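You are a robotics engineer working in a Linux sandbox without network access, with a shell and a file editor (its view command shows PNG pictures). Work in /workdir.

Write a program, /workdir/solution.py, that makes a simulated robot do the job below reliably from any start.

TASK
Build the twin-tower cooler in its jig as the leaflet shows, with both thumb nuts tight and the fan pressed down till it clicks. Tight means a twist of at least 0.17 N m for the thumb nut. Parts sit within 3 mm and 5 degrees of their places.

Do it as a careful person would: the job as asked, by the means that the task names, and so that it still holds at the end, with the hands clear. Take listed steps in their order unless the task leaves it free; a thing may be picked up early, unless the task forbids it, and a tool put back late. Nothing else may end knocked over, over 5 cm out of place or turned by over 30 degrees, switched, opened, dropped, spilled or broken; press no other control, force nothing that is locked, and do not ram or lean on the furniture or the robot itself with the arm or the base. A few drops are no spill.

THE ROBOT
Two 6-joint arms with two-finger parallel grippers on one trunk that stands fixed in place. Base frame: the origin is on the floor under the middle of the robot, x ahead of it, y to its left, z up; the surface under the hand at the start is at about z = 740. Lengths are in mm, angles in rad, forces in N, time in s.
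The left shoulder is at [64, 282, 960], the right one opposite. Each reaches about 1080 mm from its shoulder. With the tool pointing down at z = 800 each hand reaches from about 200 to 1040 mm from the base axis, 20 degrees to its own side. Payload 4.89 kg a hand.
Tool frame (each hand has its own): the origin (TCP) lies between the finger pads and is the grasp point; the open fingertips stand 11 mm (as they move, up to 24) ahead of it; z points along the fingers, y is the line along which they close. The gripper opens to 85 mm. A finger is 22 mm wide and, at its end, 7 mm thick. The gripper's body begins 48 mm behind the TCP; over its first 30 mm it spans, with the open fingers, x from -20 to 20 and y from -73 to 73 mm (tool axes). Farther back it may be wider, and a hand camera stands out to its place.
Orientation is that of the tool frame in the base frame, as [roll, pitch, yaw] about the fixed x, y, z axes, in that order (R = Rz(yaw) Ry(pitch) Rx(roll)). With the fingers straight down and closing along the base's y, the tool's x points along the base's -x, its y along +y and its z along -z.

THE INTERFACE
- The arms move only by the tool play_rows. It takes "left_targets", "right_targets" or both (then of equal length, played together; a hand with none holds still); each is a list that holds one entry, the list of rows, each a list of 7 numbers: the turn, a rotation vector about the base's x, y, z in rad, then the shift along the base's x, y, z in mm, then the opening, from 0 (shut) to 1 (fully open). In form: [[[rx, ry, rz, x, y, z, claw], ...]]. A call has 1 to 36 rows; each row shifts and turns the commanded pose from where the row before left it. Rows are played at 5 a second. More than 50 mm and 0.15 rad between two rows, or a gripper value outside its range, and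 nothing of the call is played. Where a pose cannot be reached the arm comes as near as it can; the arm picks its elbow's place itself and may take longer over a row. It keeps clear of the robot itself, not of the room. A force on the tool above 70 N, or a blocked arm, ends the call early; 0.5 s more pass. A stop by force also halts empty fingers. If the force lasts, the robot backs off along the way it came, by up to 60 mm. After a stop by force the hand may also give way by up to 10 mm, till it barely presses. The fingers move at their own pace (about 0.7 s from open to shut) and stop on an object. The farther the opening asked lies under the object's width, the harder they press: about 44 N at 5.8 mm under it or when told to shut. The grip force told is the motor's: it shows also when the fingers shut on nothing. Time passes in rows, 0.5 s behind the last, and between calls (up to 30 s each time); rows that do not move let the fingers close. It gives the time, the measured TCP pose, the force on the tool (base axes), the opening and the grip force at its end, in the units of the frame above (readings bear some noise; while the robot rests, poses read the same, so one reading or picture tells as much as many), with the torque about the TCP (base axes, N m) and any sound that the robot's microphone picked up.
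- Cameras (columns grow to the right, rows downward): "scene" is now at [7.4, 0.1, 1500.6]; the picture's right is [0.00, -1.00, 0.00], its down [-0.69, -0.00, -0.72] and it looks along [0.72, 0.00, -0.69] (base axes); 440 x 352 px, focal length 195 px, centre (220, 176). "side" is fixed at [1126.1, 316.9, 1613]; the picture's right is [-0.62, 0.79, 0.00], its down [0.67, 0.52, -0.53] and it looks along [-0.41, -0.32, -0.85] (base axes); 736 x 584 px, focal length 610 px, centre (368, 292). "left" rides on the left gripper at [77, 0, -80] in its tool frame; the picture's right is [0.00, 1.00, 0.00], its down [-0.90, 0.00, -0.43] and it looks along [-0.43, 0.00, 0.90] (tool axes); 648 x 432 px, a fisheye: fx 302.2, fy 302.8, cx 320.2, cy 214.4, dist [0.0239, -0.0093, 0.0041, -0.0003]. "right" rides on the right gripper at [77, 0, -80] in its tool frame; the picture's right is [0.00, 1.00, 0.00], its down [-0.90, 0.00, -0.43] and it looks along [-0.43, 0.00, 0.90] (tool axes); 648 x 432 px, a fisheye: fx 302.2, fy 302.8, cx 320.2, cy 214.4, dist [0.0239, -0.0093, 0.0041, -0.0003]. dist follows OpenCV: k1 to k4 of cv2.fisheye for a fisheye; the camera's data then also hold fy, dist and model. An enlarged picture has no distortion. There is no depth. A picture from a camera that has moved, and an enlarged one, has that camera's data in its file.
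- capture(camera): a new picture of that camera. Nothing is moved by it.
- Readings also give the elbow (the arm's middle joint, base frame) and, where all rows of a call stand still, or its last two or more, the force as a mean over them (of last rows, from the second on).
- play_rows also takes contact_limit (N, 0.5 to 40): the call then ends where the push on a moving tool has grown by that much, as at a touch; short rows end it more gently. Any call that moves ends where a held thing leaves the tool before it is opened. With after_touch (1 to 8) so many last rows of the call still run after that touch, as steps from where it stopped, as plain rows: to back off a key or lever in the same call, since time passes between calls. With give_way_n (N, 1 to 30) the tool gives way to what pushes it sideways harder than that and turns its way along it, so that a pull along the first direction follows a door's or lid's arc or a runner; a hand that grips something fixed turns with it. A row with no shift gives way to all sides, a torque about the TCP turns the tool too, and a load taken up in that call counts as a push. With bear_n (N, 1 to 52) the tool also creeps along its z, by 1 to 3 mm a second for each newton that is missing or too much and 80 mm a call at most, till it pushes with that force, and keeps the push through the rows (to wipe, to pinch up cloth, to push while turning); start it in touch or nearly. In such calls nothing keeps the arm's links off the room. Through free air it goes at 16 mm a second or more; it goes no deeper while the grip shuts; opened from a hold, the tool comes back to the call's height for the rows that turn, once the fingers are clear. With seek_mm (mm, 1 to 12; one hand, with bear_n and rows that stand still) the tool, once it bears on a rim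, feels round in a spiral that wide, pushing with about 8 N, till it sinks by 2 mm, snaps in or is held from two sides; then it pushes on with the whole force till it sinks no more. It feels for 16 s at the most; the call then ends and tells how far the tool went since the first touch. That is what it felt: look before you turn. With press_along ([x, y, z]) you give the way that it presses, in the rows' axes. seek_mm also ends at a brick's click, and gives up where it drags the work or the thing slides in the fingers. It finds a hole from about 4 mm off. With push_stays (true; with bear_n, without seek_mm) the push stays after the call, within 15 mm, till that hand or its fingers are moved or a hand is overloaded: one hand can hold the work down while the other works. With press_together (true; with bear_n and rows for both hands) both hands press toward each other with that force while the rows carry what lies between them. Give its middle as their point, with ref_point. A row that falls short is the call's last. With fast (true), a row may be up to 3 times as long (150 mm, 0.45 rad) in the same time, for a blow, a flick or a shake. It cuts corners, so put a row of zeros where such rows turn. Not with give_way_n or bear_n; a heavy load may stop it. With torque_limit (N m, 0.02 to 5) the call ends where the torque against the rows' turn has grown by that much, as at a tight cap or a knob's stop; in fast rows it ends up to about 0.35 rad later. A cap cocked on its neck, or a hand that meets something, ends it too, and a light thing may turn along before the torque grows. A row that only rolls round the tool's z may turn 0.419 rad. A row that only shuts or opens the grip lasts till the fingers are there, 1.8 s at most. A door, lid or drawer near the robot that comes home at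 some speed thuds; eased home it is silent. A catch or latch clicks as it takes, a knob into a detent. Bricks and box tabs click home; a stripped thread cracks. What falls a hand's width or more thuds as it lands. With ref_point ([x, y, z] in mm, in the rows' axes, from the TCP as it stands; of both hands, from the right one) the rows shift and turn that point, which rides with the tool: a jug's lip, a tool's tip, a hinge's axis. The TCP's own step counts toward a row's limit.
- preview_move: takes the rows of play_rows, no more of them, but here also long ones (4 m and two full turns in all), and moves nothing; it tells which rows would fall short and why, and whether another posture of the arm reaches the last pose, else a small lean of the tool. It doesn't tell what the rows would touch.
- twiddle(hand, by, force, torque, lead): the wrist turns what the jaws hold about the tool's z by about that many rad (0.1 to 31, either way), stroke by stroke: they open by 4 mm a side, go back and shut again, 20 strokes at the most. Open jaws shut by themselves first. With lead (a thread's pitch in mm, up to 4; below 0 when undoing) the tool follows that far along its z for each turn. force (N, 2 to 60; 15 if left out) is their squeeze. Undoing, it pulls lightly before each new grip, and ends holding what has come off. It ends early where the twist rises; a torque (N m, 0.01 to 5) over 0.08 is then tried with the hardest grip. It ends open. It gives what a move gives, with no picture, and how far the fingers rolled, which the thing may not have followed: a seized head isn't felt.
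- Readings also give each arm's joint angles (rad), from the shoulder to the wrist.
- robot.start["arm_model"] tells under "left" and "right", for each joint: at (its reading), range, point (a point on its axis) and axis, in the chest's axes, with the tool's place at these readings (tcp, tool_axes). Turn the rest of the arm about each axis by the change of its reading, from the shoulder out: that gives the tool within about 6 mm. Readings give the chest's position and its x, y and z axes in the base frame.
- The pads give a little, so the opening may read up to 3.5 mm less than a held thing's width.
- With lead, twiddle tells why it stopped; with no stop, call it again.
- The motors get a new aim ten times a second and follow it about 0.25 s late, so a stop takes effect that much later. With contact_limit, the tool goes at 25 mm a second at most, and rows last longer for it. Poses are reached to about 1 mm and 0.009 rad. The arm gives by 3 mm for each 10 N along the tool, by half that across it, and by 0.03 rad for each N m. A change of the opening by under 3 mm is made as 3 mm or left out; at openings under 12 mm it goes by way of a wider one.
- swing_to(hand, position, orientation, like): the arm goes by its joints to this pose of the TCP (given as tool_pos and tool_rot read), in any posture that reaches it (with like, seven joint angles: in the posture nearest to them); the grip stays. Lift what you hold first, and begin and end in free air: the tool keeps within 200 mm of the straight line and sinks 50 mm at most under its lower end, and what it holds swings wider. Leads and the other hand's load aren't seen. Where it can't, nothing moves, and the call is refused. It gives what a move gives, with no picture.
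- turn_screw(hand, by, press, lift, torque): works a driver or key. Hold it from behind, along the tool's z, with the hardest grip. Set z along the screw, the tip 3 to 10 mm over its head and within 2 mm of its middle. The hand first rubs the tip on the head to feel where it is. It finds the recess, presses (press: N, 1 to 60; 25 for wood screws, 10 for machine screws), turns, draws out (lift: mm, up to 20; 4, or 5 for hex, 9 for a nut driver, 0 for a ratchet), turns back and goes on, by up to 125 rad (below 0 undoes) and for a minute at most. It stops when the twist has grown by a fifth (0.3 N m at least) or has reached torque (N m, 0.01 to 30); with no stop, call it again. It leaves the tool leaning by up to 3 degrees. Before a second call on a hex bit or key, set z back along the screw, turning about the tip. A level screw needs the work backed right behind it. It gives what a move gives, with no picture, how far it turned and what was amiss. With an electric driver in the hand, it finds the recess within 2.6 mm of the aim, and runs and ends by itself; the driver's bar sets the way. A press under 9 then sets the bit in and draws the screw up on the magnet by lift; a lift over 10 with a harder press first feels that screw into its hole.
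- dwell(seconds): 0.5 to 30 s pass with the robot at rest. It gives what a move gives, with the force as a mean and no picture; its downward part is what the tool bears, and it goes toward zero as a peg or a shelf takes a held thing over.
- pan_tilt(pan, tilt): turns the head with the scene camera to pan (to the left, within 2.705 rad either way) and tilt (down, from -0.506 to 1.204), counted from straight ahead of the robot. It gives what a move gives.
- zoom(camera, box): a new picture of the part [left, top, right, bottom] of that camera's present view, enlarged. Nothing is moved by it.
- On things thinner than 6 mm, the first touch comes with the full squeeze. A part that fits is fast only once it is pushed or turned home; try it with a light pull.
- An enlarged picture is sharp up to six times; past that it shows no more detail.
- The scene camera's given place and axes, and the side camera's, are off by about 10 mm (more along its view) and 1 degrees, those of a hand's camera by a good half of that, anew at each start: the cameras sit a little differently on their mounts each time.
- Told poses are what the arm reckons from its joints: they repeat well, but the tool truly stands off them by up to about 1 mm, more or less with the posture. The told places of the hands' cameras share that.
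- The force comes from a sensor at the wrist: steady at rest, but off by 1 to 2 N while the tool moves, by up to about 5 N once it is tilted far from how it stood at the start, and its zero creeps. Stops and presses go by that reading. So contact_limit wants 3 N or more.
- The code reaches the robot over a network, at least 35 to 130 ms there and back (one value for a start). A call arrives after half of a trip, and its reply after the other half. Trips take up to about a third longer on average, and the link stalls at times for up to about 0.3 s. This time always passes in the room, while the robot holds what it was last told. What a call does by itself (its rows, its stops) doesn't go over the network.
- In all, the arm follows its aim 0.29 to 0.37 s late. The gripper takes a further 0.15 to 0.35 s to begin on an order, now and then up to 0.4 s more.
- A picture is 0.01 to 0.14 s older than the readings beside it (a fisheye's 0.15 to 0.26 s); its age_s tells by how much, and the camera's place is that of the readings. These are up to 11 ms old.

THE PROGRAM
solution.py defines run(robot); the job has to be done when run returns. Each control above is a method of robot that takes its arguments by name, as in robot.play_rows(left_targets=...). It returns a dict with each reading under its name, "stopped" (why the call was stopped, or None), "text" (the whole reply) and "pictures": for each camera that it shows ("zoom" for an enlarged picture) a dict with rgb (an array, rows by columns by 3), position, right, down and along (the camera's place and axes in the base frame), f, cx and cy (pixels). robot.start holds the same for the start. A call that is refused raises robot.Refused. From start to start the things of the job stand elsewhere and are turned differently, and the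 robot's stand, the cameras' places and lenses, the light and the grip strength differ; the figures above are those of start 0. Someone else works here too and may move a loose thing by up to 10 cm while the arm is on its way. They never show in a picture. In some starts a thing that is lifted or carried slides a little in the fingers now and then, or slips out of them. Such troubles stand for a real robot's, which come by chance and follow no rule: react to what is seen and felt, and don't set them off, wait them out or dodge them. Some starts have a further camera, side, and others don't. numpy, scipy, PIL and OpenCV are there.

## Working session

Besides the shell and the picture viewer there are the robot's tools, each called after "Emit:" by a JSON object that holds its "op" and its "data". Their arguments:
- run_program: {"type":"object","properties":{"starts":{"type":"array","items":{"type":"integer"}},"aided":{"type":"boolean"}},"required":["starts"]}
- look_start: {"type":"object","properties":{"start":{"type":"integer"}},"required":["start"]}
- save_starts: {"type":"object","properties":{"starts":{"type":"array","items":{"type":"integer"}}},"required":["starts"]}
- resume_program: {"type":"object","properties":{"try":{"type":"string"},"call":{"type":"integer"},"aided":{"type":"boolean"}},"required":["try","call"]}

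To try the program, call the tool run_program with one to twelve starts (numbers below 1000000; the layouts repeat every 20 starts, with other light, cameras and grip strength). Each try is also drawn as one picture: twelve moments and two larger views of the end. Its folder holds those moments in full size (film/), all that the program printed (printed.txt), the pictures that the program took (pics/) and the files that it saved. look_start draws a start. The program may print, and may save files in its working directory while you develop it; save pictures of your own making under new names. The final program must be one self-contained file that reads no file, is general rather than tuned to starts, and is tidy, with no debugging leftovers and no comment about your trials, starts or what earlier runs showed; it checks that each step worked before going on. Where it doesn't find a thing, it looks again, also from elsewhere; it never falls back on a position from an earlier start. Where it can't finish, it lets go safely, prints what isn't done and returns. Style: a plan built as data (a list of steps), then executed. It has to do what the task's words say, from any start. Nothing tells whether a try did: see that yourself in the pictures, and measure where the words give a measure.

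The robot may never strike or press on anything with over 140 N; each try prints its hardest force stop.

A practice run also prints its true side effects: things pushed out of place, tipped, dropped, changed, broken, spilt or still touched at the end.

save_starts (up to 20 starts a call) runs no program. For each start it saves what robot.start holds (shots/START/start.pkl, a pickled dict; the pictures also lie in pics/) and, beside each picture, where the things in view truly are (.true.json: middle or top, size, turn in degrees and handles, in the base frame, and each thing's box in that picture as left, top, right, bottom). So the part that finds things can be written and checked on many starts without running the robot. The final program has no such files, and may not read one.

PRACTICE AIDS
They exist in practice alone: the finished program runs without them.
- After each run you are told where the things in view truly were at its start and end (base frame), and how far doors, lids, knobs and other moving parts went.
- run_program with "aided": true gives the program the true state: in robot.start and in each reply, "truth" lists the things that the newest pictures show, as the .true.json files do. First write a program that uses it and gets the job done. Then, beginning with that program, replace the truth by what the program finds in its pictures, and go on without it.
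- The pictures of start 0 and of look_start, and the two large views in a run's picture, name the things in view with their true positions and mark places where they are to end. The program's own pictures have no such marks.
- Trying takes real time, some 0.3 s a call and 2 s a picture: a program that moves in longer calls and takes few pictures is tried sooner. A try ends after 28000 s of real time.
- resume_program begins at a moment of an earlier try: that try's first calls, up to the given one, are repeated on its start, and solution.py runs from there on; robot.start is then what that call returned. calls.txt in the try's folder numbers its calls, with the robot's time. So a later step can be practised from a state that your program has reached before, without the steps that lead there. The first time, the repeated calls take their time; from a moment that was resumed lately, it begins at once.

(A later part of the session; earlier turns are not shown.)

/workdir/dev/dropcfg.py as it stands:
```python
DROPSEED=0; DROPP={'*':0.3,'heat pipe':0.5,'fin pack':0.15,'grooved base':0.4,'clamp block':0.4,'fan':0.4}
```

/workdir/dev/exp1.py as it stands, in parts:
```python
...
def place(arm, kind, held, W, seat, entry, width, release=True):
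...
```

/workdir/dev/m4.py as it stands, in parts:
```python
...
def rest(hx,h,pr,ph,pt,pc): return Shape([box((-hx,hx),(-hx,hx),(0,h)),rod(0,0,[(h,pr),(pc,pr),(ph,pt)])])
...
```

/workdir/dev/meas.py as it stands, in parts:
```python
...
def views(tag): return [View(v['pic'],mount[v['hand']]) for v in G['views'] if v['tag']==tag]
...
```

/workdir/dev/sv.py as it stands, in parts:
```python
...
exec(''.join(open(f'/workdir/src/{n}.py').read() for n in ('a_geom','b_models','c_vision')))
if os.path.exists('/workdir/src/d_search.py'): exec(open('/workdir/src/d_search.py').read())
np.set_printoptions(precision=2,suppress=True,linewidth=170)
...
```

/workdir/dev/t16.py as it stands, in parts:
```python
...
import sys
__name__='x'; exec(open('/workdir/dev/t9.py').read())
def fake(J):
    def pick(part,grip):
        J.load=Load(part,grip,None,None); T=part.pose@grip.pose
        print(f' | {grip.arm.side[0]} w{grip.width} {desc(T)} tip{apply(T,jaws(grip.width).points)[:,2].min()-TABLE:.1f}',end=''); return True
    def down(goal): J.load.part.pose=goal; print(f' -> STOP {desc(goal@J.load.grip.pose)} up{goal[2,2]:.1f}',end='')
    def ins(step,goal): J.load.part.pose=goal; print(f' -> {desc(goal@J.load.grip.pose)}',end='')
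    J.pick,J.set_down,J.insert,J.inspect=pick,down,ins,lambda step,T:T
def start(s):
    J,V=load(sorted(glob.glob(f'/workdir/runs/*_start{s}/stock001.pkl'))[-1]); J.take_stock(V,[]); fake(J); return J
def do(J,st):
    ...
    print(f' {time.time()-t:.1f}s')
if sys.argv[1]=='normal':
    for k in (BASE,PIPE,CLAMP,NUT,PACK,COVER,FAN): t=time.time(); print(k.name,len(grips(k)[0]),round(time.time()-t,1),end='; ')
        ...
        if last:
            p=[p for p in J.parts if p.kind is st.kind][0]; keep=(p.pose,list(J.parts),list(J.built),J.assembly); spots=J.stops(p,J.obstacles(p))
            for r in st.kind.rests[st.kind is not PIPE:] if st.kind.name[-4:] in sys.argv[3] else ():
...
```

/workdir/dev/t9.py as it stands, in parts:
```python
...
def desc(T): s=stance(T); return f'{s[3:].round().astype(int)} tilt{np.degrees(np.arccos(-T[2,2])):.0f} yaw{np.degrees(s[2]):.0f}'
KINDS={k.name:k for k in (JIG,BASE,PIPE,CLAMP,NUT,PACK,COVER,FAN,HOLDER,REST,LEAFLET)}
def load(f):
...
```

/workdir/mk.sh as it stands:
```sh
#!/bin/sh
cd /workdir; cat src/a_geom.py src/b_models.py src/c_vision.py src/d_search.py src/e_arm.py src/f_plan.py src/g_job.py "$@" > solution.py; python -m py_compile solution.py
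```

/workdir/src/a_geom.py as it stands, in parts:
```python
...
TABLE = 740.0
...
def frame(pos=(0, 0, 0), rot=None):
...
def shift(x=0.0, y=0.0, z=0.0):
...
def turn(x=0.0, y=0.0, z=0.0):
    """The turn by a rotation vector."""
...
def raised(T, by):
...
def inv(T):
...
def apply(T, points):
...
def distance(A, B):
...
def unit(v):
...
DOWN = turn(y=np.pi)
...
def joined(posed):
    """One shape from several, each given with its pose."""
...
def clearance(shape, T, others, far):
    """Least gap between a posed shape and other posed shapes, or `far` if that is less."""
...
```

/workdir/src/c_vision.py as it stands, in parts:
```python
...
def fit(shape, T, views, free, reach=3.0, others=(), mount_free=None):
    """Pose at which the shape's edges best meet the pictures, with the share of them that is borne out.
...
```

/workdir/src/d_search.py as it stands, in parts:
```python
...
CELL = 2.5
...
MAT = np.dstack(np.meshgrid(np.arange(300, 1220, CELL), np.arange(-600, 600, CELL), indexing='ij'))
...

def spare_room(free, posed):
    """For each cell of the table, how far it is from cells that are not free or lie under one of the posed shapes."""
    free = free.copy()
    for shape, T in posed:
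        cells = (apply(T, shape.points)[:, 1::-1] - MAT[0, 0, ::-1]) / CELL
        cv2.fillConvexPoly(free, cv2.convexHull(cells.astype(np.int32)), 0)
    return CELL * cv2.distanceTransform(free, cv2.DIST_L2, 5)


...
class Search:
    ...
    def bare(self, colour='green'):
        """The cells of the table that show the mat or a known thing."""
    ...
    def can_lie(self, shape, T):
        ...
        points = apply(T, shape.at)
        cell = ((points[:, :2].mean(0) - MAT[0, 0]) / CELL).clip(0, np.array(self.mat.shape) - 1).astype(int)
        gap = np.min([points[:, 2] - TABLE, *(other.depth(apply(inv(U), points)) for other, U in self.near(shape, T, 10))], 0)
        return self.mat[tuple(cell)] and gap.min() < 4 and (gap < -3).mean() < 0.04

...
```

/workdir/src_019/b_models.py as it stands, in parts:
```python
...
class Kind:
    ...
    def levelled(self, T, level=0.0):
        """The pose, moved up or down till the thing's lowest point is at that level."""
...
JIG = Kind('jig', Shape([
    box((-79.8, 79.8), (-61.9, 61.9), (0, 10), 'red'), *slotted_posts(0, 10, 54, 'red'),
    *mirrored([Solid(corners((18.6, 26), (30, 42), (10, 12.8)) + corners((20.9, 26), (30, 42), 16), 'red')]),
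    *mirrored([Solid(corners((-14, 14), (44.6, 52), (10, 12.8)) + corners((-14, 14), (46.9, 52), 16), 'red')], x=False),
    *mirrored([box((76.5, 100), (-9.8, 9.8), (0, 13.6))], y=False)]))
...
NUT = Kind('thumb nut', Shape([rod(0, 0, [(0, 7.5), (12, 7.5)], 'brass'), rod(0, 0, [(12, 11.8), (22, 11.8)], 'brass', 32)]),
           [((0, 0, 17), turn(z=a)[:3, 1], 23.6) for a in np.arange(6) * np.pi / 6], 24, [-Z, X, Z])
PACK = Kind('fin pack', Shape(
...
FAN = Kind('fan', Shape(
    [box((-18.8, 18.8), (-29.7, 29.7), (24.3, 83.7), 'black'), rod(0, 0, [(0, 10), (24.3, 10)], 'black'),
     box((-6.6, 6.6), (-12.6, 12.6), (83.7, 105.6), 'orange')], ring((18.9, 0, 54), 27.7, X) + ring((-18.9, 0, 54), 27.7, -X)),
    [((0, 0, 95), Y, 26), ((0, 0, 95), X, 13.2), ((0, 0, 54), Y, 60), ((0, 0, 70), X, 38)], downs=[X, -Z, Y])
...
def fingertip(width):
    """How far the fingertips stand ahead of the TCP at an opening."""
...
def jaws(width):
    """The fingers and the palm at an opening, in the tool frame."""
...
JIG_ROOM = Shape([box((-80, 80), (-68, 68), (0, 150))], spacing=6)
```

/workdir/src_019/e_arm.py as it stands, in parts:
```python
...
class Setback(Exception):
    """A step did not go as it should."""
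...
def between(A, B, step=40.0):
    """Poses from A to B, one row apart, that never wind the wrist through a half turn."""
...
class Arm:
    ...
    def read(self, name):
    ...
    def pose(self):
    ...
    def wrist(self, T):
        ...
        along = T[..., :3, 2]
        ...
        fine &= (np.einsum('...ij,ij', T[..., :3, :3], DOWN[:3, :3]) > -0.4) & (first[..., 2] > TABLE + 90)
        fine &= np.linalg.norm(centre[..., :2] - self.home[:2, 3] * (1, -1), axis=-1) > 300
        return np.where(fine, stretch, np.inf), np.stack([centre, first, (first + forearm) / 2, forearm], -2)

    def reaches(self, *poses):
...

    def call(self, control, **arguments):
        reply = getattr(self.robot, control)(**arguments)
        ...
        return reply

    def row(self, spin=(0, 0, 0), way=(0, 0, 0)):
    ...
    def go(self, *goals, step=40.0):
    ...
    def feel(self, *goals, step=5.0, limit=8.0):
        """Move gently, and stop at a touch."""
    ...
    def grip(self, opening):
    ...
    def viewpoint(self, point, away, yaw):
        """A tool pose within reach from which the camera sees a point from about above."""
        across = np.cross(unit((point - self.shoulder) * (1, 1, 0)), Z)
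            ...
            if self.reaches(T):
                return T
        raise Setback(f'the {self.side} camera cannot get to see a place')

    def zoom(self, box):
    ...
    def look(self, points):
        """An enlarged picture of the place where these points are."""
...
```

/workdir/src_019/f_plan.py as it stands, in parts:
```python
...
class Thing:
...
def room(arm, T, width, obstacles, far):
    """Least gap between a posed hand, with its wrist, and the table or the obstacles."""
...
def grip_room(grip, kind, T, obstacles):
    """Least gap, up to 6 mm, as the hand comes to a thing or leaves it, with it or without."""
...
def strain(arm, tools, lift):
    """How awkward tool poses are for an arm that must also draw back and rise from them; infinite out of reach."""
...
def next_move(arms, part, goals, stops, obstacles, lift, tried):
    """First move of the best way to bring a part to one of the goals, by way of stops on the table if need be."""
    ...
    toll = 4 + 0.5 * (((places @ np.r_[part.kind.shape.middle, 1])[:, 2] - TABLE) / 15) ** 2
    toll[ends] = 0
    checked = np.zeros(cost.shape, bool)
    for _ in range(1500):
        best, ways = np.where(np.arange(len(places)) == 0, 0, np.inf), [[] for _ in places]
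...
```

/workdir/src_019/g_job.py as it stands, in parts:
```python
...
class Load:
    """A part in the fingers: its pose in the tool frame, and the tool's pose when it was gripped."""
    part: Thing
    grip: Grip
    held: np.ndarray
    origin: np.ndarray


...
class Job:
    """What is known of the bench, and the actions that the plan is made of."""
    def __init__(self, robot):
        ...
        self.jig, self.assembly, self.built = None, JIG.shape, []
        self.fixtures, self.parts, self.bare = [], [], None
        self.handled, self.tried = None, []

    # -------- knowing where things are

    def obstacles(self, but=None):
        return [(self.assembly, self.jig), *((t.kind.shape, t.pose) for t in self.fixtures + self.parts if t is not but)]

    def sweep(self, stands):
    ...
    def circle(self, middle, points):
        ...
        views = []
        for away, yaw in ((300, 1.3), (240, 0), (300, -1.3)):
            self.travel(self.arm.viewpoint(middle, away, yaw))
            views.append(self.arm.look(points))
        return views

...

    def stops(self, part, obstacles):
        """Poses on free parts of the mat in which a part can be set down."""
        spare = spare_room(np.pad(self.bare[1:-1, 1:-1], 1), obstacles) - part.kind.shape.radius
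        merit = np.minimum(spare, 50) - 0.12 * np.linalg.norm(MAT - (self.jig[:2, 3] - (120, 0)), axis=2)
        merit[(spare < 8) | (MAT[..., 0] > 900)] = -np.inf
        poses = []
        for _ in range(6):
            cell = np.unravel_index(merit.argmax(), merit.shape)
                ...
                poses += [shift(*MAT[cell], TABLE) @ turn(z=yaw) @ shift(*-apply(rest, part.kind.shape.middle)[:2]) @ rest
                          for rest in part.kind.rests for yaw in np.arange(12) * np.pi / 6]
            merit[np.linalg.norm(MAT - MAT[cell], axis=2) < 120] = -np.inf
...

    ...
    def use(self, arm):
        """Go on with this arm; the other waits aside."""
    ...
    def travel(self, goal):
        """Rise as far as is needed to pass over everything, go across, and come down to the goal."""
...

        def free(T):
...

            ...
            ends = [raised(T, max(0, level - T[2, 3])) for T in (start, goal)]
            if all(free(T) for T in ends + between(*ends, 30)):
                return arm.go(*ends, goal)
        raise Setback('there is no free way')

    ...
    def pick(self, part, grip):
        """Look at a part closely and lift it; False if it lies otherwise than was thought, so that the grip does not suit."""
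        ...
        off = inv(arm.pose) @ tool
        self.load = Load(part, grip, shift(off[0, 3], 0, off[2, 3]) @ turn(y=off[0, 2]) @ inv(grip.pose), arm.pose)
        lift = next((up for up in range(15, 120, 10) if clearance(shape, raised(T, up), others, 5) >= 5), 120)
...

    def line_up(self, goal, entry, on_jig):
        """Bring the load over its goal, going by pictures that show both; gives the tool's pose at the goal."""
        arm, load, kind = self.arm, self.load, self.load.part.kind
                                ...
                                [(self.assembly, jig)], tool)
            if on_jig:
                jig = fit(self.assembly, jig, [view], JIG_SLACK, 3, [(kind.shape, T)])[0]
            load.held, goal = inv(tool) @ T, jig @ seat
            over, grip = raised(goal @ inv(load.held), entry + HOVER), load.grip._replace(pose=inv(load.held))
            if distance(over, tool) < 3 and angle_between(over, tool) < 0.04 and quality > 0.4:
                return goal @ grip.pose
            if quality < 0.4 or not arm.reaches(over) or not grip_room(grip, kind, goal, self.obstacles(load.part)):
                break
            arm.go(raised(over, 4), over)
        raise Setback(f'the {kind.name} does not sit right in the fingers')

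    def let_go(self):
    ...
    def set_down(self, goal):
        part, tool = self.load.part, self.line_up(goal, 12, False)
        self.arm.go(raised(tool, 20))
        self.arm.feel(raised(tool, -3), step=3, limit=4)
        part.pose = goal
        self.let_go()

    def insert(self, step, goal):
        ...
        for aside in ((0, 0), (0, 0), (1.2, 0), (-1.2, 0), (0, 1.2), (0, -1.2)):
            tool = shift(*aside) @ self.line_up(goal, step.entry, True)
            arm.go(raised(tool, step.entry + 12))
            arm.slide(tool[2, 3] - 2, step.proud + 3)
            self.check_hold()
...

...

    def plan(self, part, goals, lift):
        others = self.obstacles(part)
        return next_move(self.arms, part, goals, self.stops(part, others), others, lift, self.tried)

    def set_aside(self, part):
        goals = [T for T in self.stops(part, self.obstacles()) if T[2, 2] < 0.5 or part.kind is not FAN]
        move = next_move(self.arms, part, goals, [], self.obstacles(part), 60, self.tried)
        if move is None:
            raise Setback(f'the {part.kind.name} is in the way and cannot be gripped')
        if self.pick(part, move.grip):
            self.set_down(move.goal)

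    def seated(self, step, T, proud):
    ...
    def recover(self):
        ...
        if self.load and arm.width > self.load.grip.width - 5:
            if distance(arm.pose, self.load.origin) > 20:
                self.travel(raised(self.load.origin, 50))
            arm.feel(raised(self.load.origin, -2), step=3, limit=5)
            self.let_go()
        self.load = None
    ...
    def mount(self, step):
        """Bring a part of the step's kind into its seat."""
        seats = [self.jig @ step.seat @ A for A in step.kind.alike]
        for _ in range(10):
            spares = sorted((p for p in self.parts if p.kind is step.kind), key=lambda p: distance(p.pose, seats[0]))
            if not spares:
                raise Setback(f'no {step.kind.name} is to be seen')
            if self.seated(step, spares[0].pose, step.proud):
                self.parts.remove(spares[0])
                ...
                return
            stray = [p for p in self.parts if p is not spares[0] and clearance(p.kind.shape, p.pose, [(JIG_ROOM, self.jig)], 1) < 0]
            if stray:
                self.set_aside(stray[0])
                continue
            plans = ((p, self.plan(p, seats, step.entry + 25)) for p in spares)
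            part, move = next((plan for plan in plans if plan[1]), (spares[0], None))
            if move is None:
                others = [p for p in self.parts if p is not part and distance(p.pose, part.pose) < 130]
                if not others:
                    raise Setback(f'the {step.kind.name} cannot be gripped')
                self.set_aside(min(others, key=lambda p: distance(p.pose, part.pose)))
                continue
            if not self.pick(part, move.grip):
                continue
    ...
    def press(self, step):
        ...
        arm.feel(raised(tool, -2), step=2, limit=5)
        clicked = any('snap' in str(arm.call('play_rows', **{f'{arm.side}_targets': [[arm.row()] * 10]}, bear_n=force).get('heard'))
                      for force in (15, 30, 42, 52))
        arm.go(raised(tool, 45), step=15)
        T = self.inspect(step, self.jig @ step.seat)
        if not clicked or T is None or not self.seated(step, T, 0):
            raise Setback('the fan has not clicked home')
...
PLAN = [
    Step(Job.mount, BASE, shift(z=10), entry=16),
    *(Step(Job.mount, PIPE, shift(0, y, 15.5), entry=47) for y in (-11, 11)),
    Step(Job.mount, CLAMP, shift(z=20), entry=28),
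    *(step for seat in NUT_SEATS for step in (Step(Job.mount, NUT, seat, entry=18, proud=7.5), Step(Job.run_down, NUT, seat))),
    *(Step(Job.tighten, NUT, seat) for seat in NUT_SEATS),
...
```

View /workdir/start0/pics/000_scene.png

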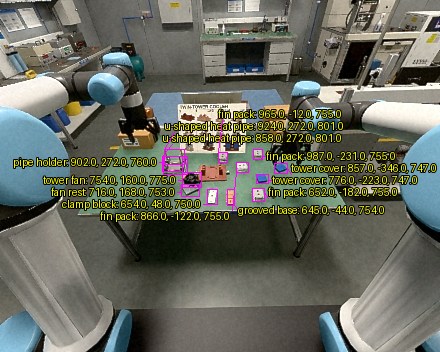

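```bash
cd /workdir; python - <<'E'
def sub(p,*pairs):
    s=open(p).read()
    for a,b in pairs:
        assert s.count(a)==1,(p,a[:60],s.count(a)); s=s.replace(a,b)
    open(p,'w').write(s)
sub('src/e_arm.py',
('''        fine &= np.linalg.norm(centre[..., :2] - self.home[:2, 3] * (1, -1), axis=-1) > 300
''','''        idle = np.linspace(self.shoulder[:2], self.home[:2, 3], 4) * (1, -1)
        fine &= np.linalg.norm(centre[..., None, :2] - idle, axis=-1).min(-1) > 290
'''),
('''    def call(self, control''','''    def within_reach(self, T):
        """The pose, drawn toward the shoulder as far as is needed."""
        inward = unit((self.shoulder - T[:3, 3]) * (1, 1, 0))
        return next((U for U in (shift(*by * inward) @ T for by in range(0, 200, 10)) if self.reaches(U)), T)

    def call(self, control'''),
('''        """A tool pose within reach from which the camera sees a point from about above."""''',
 '''        """A tool pose within reach from which the camera sees a point from about above, or None."""'''),
('''                return T
        raise Setback(f'the {self.side} camera cannot get to see a place')
''','''                return T
'''))
sub('src/b_models.py',
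('''[((0, 0, 17), turn(z=a)[:3, 1], 23.6) for a in np.arange(6) * np.pi / 6], 24, [-Z, X, Z])''',
 '''[*(((0, 0, 17), turn(z=a)[:3, 1], 23.6) for a in np.arange(6) * np.pi / 6), ((0, 0, 11), Z, 22)], 24, [-Z, X, Z])'''))
sub('src/g_job.py',
('''    def obstacles(self, but=None):
        return [(self.assembly, self.jig), *((t.kind.shape, t.pose) for t in self.fixtures + self.parts if t is not but)]
''','''    def obstacles(self, *but):
        return [(self.assembly, self.jig), *((t.kind.shape, t.pose) for t in self.fixtures + self.parts if t not in but)]
'''),
('''        for away, yaw in ((300, 1.3), (240, 0), (300, -1.3)):
            self.travel(self.arm.viewpoint(middle, away, yaw))
            views.append(self.arm.look(points))
''','''        for tool in (self.arm.viewpoint(middle, away, yaw) for away, yaw in ((300, 1.3), (240, 0), (300, -1.3))):
            if tool is not None:
                self.travel(tool)
                views.append(self.arm.look(points))
'''),
('''    def stops(self, part, obstacles):
        """Poses on free parts of the mat in which a part can be set down."""
        spare = spare_room(np.pad(self.bare[1:-1, 1:-1], 1), obstacles) - part.kind.shape.radius
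        merit = np.minimum(spare, 50) - 0.12 * np.linalg.norm(MAT - (self.jig[:2, 3] - (120, 0)), axis=2)
        merit[(spare < 8) | (MAT[..., 0] > 900)] = -np.inf
        poses = []
''','''    def merits(self, part, obstacles):
        """For each cell of the table, how good a place it is for a part, and how much room the part has to spare there."""
        spare = spare_room(np.pad(self.bare[1:-1, 1:-1], 1), obstacles) - part.kind.shape.radius
        return np.minimum(spare, 50) - 0.12 * np.linalg.norm(MAT - (self.jig[:2, 3] - (120, 0)), axis=2), spare

    def stops(self, part, rests, obstacles):
        """Poses on free parts of the mat in which a part can be set down."""
        (merit, spare), poses = self.merits(part, obstacles), []
        merit[(spare < 8) | (MAT[..., 0] > 900)] = -np.inf
'''),
('''for rest in part.kind.rests for yaw in np.arange(12)''','''for rest in rests for yaw in np.arange(12)'''),
('''            if all(free(T) for T in ends + between(*ends, 30)):
                return arm.go(*ends, goal)
''','''            way = [arm.within_reach(T) for T in [ends[0], *between(*ends, 35)]]
            if all(free(T) for T in way):
                return arm.go(*way, goal)
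'''),
('''going by pictures that show both; gives the tool's pose at the goal."""''','''going by pictures that show both; gives the tool's pose at the goal, or None."""'''),
('''            if on_jig:
                jig = fit(''','''            if quality < 0.4:
                return None
            if on_jig:
                jig = fit('''),
('''< 0.04 and quality > 0.4:''','''< 0.04:'''),
('''            if quality < 0.4 or not arm.reaches(over) or not grip_room(grip, kind, goal, self.obstacles(load.part)):
                break
            arm.go(raised(over, 4), over)
        raise Setback(f'the {kind.name} does not sit right in the fingers')
''','''            if not arm.reaches(over) or not grip_room(grip, kind, goal, self.obstacles(load.part)):
                return None
            arm.go(raised(over, 4), over)
'''),
('''        part, tool = self.load.part, self.line_up(goal, 12, False)
        self.arm.go(raised(tool, 20))
        self.arm.feel(raised(tool, -3), step=3, limit=4)
        part.pose = goal
        self.let_go()
''','''        tool = self.line_up(goal, 12, False)
        self.arm.feel(raised(goal @ self.load.grip.pose if tool is None else tool, -3), step=3, limit=4)
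        self.load.part.pose = goal
        self.let_go()
'''),
('''            tool = shift(*aside) @ self.line_up(goal, step.entry, True)
            arm.go(raised(tool, step.entry + 12))
''','''            tool = self.line_up(goal, step.entry, True)
            if tool is None:
                raise Setback(f'the {step.kind.name} does not sit right in the fingers')
            arm.go(shift(*aside, step.entry + 12) @ tool)
'''),
('''    def plan(self, part, goals, lift):
        others = self.obstacles(part)
        return next_move(self.arms, part, goals, self.stops(part, others), others, lift, self.tried)

    def set_aside(self, part):
        goals = [T for T in self.stops(part, self.obstacles()) if T[2, 2] < 0.5 or part.kind is not FAN]
        move = next_move(self.arms, part, goals, [], self.obstacles(part), 60, self.tried)
        if move is None:
            raise Setback(f'the {part.kind.name} is in the way and cannot be gripped')
        if self.pick(part, move.grip):
            self.set_down(move.goal)
''','''    def choose(self, step, spares):
        """The part to handle next and its move toward the seat; no move for a part that must first go to a free place."""
        def plan(part, *ignored):
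            seats = [self.jig @ step.seat @ A for A in part.kind.alike]
            stops = self.stops(part, part.kind.rests, self.obstacles(part))
            return next_move(self.arms, part, seats, stops, self.obstacles(*ignored), step.entry + 25, self.tried)

        for part in spares:
            move = plan(part, part)
            if move:
                return part, move
        part = spares[0]
        move = plan(part, *self.parts)
        for other in self.parts if move else ():
            if other is not part and min(grip_room(move.grip, part.kind, T, [(other.kind.shape, other.pose)]) for T in (part.pose, move.goal)) < 1:
                return other, None
        return part, move

    def set_aside(self, part):
        """Bring a part to a free place: into a steady pose, or else as it lies, or else by pushing it."""
        steady = [rest for rest in part.kind.rests if rest[2, 2] < 0.5 or part.kind is not FAN]
        for rests in (steady, [part.kind.levelled(frame(rot=part.pose[:3, :3]))]):
            move = next_move(self.arms, part, self.stops(part, rests, self.obstacles()), [], self.obstacles(part), 60, self.tried)
            if move:
                if self.pick(part, move.grip):
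                    self.set_down(move.goal)
                    if rests is not steady:
                        self.survey()
                return
        self.shove(part)
        self.survey()

    def shove(self, part):
        """Push a part with the shut fingers toward more room."""
        others = self.obstacles(part)
        push = best_push(self.arms, part, self.merits(part, others)[0], others, self.tried)
        if push is None:
            raise Setback(f'the {part.kind.name} can be neither gripped nor pushed')
        arm, start, end = push
        self.handled = part
        self.tried.append(start)
        self.use(arm)
        arm.opening = 0
        self.travel(raised(start, 50))
        if not arm.feel(start):
            arm.feel(end, limit=12)
        arm.feel(shift(*unit((start - end)[:3, 3]) * 6) @ arm.pose, raised(arm.pose, 50), limit=15)
'''),
('''            if distance(arm.pose, self.load.origin) > 20:
                self.travel(raised(self.load.origin, 50))
            arm.feel(raised(self.load.origin, -2), step=3, limit=5)
''','''            origin = self.load.part.pose @ inv(self.load.held)
            if distance(arm.pose, origin) > 20:
                self.travel(raised(origin, 50))
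            arm.feel(raised(origin, -2), step=3, limit=5)
'''),
('''"""A part in the fingers: its pose in the tool frame, and the tool's pose when it was gripped."""''','''"""A part in the fingers, and its pose in the tool frame."""'''),
('''    held: np.ndarray
    origin: np.ndarray
''','''    held: np.ndarray
'''),
(''' @ inv(grip.pose), arm.pose)''',''' @ inv(grip.pose))'''),
('''        seats = [self.jig @ step.seat @ A for A in step.kind.alike]
        for _ in range(10):
            spares = sorted((p for p in self.parts if p.kind is step.kind), key=lambda p: distance(p.pose, seats[0]))
''','''        for _ in range(10):
            strays = [p for p in self.parts if clearance(p.kind.shape, p.pose, [(JIG_ROOM, self.jig)], 1) < 0]
            spares = [p for p in strays if p.kind is step.kind] or [p for p in self.parts if p.kind is step.kind]
            spares.sort(key=lambda p: distance(p.pose, self.jig @ step.seat))
'''),
('''            stray = [p for p in self.parts if p is not spares[0] and clearance(p.kind.shape, p.pose, [(JIG_ROOM, self.jig)], 1) < 0]
            if stray:
                self.set_aside(stray[0])
                continue
            plans = ((p, self.plan(p, seats, step.entry + 25)) for p in spares)
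            part, move = next((plan for plan in plans if plan[1]), (spares[0], None))
            if move is None:
                others = [p for p in self.parts if p is not part and distance(p.pose, part.pose) < 130]
                if not others:
                    raise Setback(f'the {step.kind.name} cannot be gripped')
                self.set_aside(min(others, key=lambda p: distance(p.pose, part.pose)))
                continue
''','''            strays = [p for p in strays if p is not spares[0]]
            part, move = (strays[0], None) if strays else self.choose(step, spares)
            if move is None:
                self.set_aside(part)
                continue
'''),
('''        clicked = any('snap' in str(arm.call('play_rows', **{f'{arm.side}_targets': [[arm.row()] * 10]}, bear_n=force).get('heard'))
                      for force in (15, 30, 42, 52))
''','''        self.clicked |= any('snap' in str(arm.call('play_rows', **{f'{arm.side}_targets': [[arm.row()] * 10]}, bear_n=force).get('heard'))
                            for force in (15, 30, 42, 52))
'''),
('''if not clicked or''','''if not self.clicked or'''),
('''        self.handled, self.tried = None, []
''','''        self.handled, self.tried, self.clicked = None, [], False
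'''))
open('src/f_plan.py','a').write('''

def best_push(arms, part, merits, obstacles, tried):
    """The arm and the first and last pose of its shut fingers for a push that takes a part to a better cell, or None."""
    shape, pushes = part.kind.shape, []
    points, middle = apply(part.pose, shape.at), apply(part.pose, shape.middle)
    for yaw in np.arange(24) * np.pi / 12:
        way = turn(z=yaw)[:3, 0]
        rub = min(clearance(shape, shift(*by * way + 3 * Z) @ part.pose, obstacles, 0) for by in range(8, 61, 8))
        behind = middle + (((points - middle) @ way).min() - 16) * way
        for height, spin, (roll, pitch) in itertools.product(
                np.arange(points[:, 2].min() + 3, points[:, 2].max() - 3, 5), np.arange(4) * np.pi / 2, ((0, 0), (0, -0.5), (0.5, 0), (-0.5, 0))):
            start = shift(*behind[:2], height) @ turn(z=yaw) @ turn(roll, pitch) @ turn(z=spin) @ DOWN @ shift(z=-fingertip(0))
            end = shift(*70 * way) @ start
            cost = -merits[cell_of(middle + 60 * way)] - 10 * rub + (height - TABLE) / 2 + 30 * any(distance(start, T) < 20 for T in tried)
            pushes += [(cost + strain(arm, np.array([start, end]), 60).max(), arm, start, end) for arm in arms]
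    for cost, arm, start, end in sorted(pushes, key=first):
        way = [raised(start, 40), raised(start, 20), start, *between(start, end, 10)]
        if (np.isfinite(cost) and clearance(jaws(0), start, [(shape, part.pose)], 3) >= 3 and clearance(jaws(0), way[5], [(shape, part.pose)], 1) < 0
                and all(room(arm, T, 0, obstacles, 2) >= 2 for T in way)):
            return arm, start, end
''')
sub('src/d_search.py',
('''def spare_room(free, posed):''','''def cell_of(point):
    return tuple(((point[:2] - MAT[0, 0]) / CELL).clip(0, np.array(MAT.shape[:2]) - 1).astype(int))


def spare_room(free, posed):'''),
('''        cell = ((points[:, :2].mean(0) - MAT[0, 0]) / CELL).clip(0, np.array(self.mat.shape) - 1).astype(int)
''',''),
('''self.mat[tuple(cell)] and''','''self.mat[cell_of(points.mean(0))] and'''))
E
cat > dev/t23.py <<'E'
# planner dry run on saved cases: t23.py CASEPKL...
import sys
__name__='x'; exec(open('/workdir/dev/t9.py').read())
_t=open('/workdir/dev/t16.py').read(); exec(_t[_t.index('def fake'):_t.index('def start')]); exec(_t[_t.index('def do('):_t.index('if sys.argv')])
for f in sys.argv[1:]:
    D=pickle.load(open(f,'rb')); J=Job(Rb); J.jig=D['jig']; J.built=[PLAN[i] for i in D['built']]; J.bare=D['bare']
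    J.assembly=joined([(JIG.shape,np.eye(4)),*((s.kind.shape,s.seat) for s in J.built)])
    J.parts=[Thing(KINDS[n],T) for n,T in D['parts']]; J.fixtures=[Thing(KINDS[n],T) for n,T in D['fixtures']]; fake(J)
    def survey(): raise Setback('(survey)')
    def shove(part):
        t=time.time(); o=J.obstacles(part); p=best_push(J.arms,part,J.merits(part,o)[0],o,[]); print(' SHOVE',part.kind.name,p and (p[0].side,desc(p[1]),desc(p[2])),round(time.time()-t,1),end='')
    J.survey,J.shove=survey,shove
    st=[s for s in PLAN if s.action is Job.mount and s not in J.built][0]; print(f,'jig',J.jig[:2,3].round(),st.kind.name); 
    keep=[p for p in J.parts if p.kind is st.kind][0]; shove(keep); print(); do(J,st)
E
sed -i 's/Load(part,grip,None,None)/Load(part,grip,None)/; s/J.stops(p,J.obstacles(p))/J.stops(p,p.kind.rests,J.obstacles(p))/' dev/t16.py; python dev/t23.py dev/case_*
```

```text
dev/case_200_009.pkl jig [830.  50.] grooved base
 SHOVE grooved base ('left', '[839  54 791] tilt0 yaw-15', '[772  72 791] tilt0 yaw-15') 2.9
 | r w36 [749  61 778] tilt23 yaw2 tip6.1 -> STOP [626  21 780] tilt23 yaw2 up-0.9 SETBACK (survey) 2.9s
dev/case_204_006.pkl jig [830.   0.] grooved base
 SHOVE grooved base ('left', '[752  66 772] tilt0 yaw-90', '[752  -4 772] tilt0 yaw-90') 1.8
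 SHOVE grooved base ('left', '[752  66 772] tilt0 yaw-90', '[752  -4 772] tilt0 yaw-90') 2.0 SETBACK (survey) 9.2s
dev/case_205_054.pkl jig [780. 150.] heat pipe
 SHOVE heat pipe ('left', '[792 245 822] tilt0 yaw-45', '[743 196 822] tilt0 yaw-45') 8.7
 | l w8 [732 244 790] tilt17 yaw-23 tip22.2 -> STOP [862 539 791] tilt17 yaw7 up-0.3 SETBACK (survey) 3.1s
dev/case_207_034.pkl jig [630. 100.] thumb nut
 SHOVE thumb nut ('left', '[696 135 780] tilt29 yaw29', '[731  74 780] tilt29 yaw29') 4.1
 | l w22.0 [707  99 776] tilt15 yaw-21 tip9.1 -> STOP [ 454 -113  775] tilt15 yaw30 up0.0 | l w23.6 [440 -98 769] tilt45 yaw-57 tip3.9 -> STOP [454 272 770] tilt45 yaw0 up1.0 | l w23.6 [438 272 773] tilt0 yaw0 tip9.0 -> [663 100 803] tilt0 yaw-90 14.5s
```

```bash
cd /workdir; python - <<'E'
p='src/f_plan.py'; s=open(p).read()
s=s.replace("    toll[ends] = 0\n","    toll[ends] = 0\n    toll += 0.01 * np.arange(len(places))\n")
s=s.replace("range(8, 61, 8))","range(8, 81, 8))").replace("shift(*70 * way)","shift(*90 * way)").replace("middle + 60 * way","middle + 80 * way")
open(p,'w').write(s)
E
python dev/t23.py dev/case_20[45]*; timeout 400 python dev/t16.py normal 130 136 | cut -c1-200; ./mk.sh dev/dbg.py dev/dbg2.py dev/dropcfg.py dev/drop.py
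```

```text
dev/case_204_006.pkl jig [830.   0.] grooved base
 SHOVE grooved base ('left', '[781  56 777] tilt0 yaw-30', '[736 -22 777] tilt0 yaw-30') 2.1
 SHOVE grooved base ('left', '[781  56 777] tilt0 yaw-30', '[736 -22 777] tilt0 yaw-30') 2.1 SETBACK (survey) 10.4s
dev/case_205_054.pkl jig [780. 150.] heat pipe
 SHOVE heat pipe ('left', '[792 245 822] tilt0 yaw-45', '[729 182 822] tilt0 yaw-45') 7.4
 | l w8 [732 244 790] tilt17 yaw-23 tip22.2 -> STOP [862 539 791] tilt17 yaw7 up-0.3 SETBACK (survey) 3.4s
grooved base 1382 1.2; heat pipe 2180 2.2; clamp block 1752 1.0; thumb nut 2016 0.7; fin pack 864 0.4; tower cover 864 0.3; fan 656 0.6; start 130
 base | l w72 [496 218 769] tilt0 yaw-73 tip12.9 -> [679  99 778] tilt0 yaw-90 0.8s
 pipe | l w8 [685 287 844] tilt0 yaw13 tip79.1 -> [690  53 850] tilt0 yaw-0 0.4s
 pipe | l w8 [749 301 842] tilt1 yaw13 tip77.5 -> [668  53 850] tilt0 yaw-0 0.4s
block | l w8 [581 179 776] tilt0 yaw-0 tip10.9 -> [679  99 795] tilt0 yaw90 1.1s
b nut | l w23.6 [798  81 773] tilt0 yaw0 tip9.1 -> [646  99 803] tilt0 yaw90 2.2s
b nut | l w23.6 [ 710 -106  773] tilt0 yaw-1 tip9.0 -> [712  99 803] tilt0 yaw90 2.4s
 pack | l w50 [540  78 767] tilt0 yaw25 tip6.2 -> [679 145 821] tilt0 yaw-0 0.8s
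 pack | r w50 [768 -31 768] tilt0 yaw87 tip6.8 -> [679  53 821] tilt0 yaw-0 0.8s
 pack | l w50 [ 555 -127  767] tilt0 yaw-79 tip6.2 -> [679 145 851] tilt0 yaw-0 0.9s
 pack | r w50 [ 607 -223  767] tilt0 yaw-46 tip6.1 -> [679  53 851] tilt0 yaw-0 0.9s
cover | l w50 [614 -34 765] tilt0 yaw-84 tip4.3 -> [679 145 879] tilt0 yaw-0 1.1s
cover | l w50 [ 507 -250  766] tilt0 yaw-38 tip4.4 -> [679  53 879] tilt0 yaw-0 1.2s
fan | l w60.0 [515 330 774] tilt17 yaw3 tip11.8 -> STOP [517  99 766] tilt0 yaw60 up0.0 | l w26.0 [487  48 769] tilt60 yaw-107 tip7.8 -> [679 110 883] tilt30 yaw-88 1.7s
start 136
 base | l w60.0 [876  -5 782] tilt16 yaw-86 tip20.6 -> STOP [709 355 768] tilt15 yaw0 up0.0 | r w72 [662  47 767] tilt0 yaw62 tip11.2 -> [830   0 778] tilt0 yaw90 0.9s
 pipe | l w8 [827 290 838] tilt1 yaw3 tip73.1 -> [841  46 850] tilt0 yaw0 0.4s
 pipe | l w8 [892 293 842] tilt1 yaw3 tip77.5 -> [819  46 850] tilt0 yaw0 0.5s
block | r w8 [ 694 -158  775] tilt0 yaw36 tip10.3 -> [830   0 795] tilt0 yaw90 0.9s
b nut | r w23.6 [ 616 -107  773] tilt0 yaw-0 tip8.7 -> [797   0 803] tilt0 yaw90 3.5s
b nut | r w23.6 [ 744 -254  773] tilt0 yaw31 tip9.0 -> [863   0 803] tilt0 yaw-90 2.5s
 pack | r w56 [950 -62 768] tilt15 yaw2 tip6.2 -> [830  43 822] tilt15 yaw89 1.0s
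 pack | r w50 [ 779 -172  767] tilt0 yaw82 tip5.8 -> [830 -46 821] tilt0 yaw0 0.8s
 pack | r w50 [ 724 -321  769] tilt15 yaw-57 tip5.5 -> [827  46 853] tilt15 yaw0 0.8s
 pack | r w50 [ 935 -332  767] tilt0 yaw-1 tip6.1 -> [830 -46 851] tilt0 yaw0 0.8s
cover | r w56 [ 955 -158  766] tilt15 yaw33 tip3.7 -> [830  43 880] tilt15 yaw89 0.9s
cover | r w50 [ 633 -272  765] tilt0 yaw-49 tip4.3 -> [830 -46 879] tilt0 yaw0 1.0s
fan | l w60.0 [711 355 766] tilt0 yaw0 tip6.8 -> STOP [671   1 766] tilt0 yaw60 up0.0 | l w26.0 [700  52 769] tilt60 yaw54 tip7.8 -> [830  11 883] tilt30 yaw-88 1.6s
```

```bash
cd /workdir; python dev/t21.py runs/018_start136/stock001.pkl fan; grep -m1 "^  stock" runs/018_start136/log.txt | cut -c1-500; grep -m1 "^  stock" runs/019_start216/log.txt | cut -c1-500; python dev/t19.py runs/018_start136/stock001.pkl 860 0 760 130
```

```text
  fan 0.44 5 [876  -7 773] t89 q0.67 s0.60; [878  -7 771] t88 q0.42 s0.38; [872  -8 772] t87 q0.40 s0.37; [900 -24 747] t61 q0.27 s0.20;
  fan rest 0.33999999999999997 12 [710 215 753] t0 q0.79 s0.68; [710 215 752] t0 q0.78 s0.67; [688 215 753] t0 q0.32 s0.25; [727 215 753] t0 q0.32 s0.22;
_start136/stock001.pkl 14 views []  22
  stock aflet[1140   27  873]t0 older[874 246 761]t0  rest[710 215 753]t0  pipe[895 247 802]t1  pipe[830 244 797]t1 fan[876  -7 773]t89 cover[ 633 -272  747]t0 cover[ 958 -156  746]t0  pack[953 -62 755]t0  pack[ 935 -332  755]t0  pack[ 726 -324  754]t0  pack[ 779 -172  755]t0 block[ 694 -158  750]t0  base[662  47 754]t0 b nut[ 744 -254  751]t0 b nut[ 616 -107  751]t0 MISSING [] 142s
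  stock aflet[1138   27  874]t0 older[873 246 760]t0  rest[710 215 752]t0  pipe[829 243 801]t1  pipe[895 247 801]t1 fan[874  -6 775]t90 cover[ 632 -271  747]t0 cover[ 956 -155  748]t0  pack[951 -62 756]t0  pack[ 724 -323  755]t0  pack[ 933 -331  755]t0  pack[ 778 -171  756]t0 block[ 692 -157  751]t0  base[661  47 755]t0 b nut[ 615 -106  751]t0 b nut[ 743 -252  751]t0 DOUBTS []  148s
```

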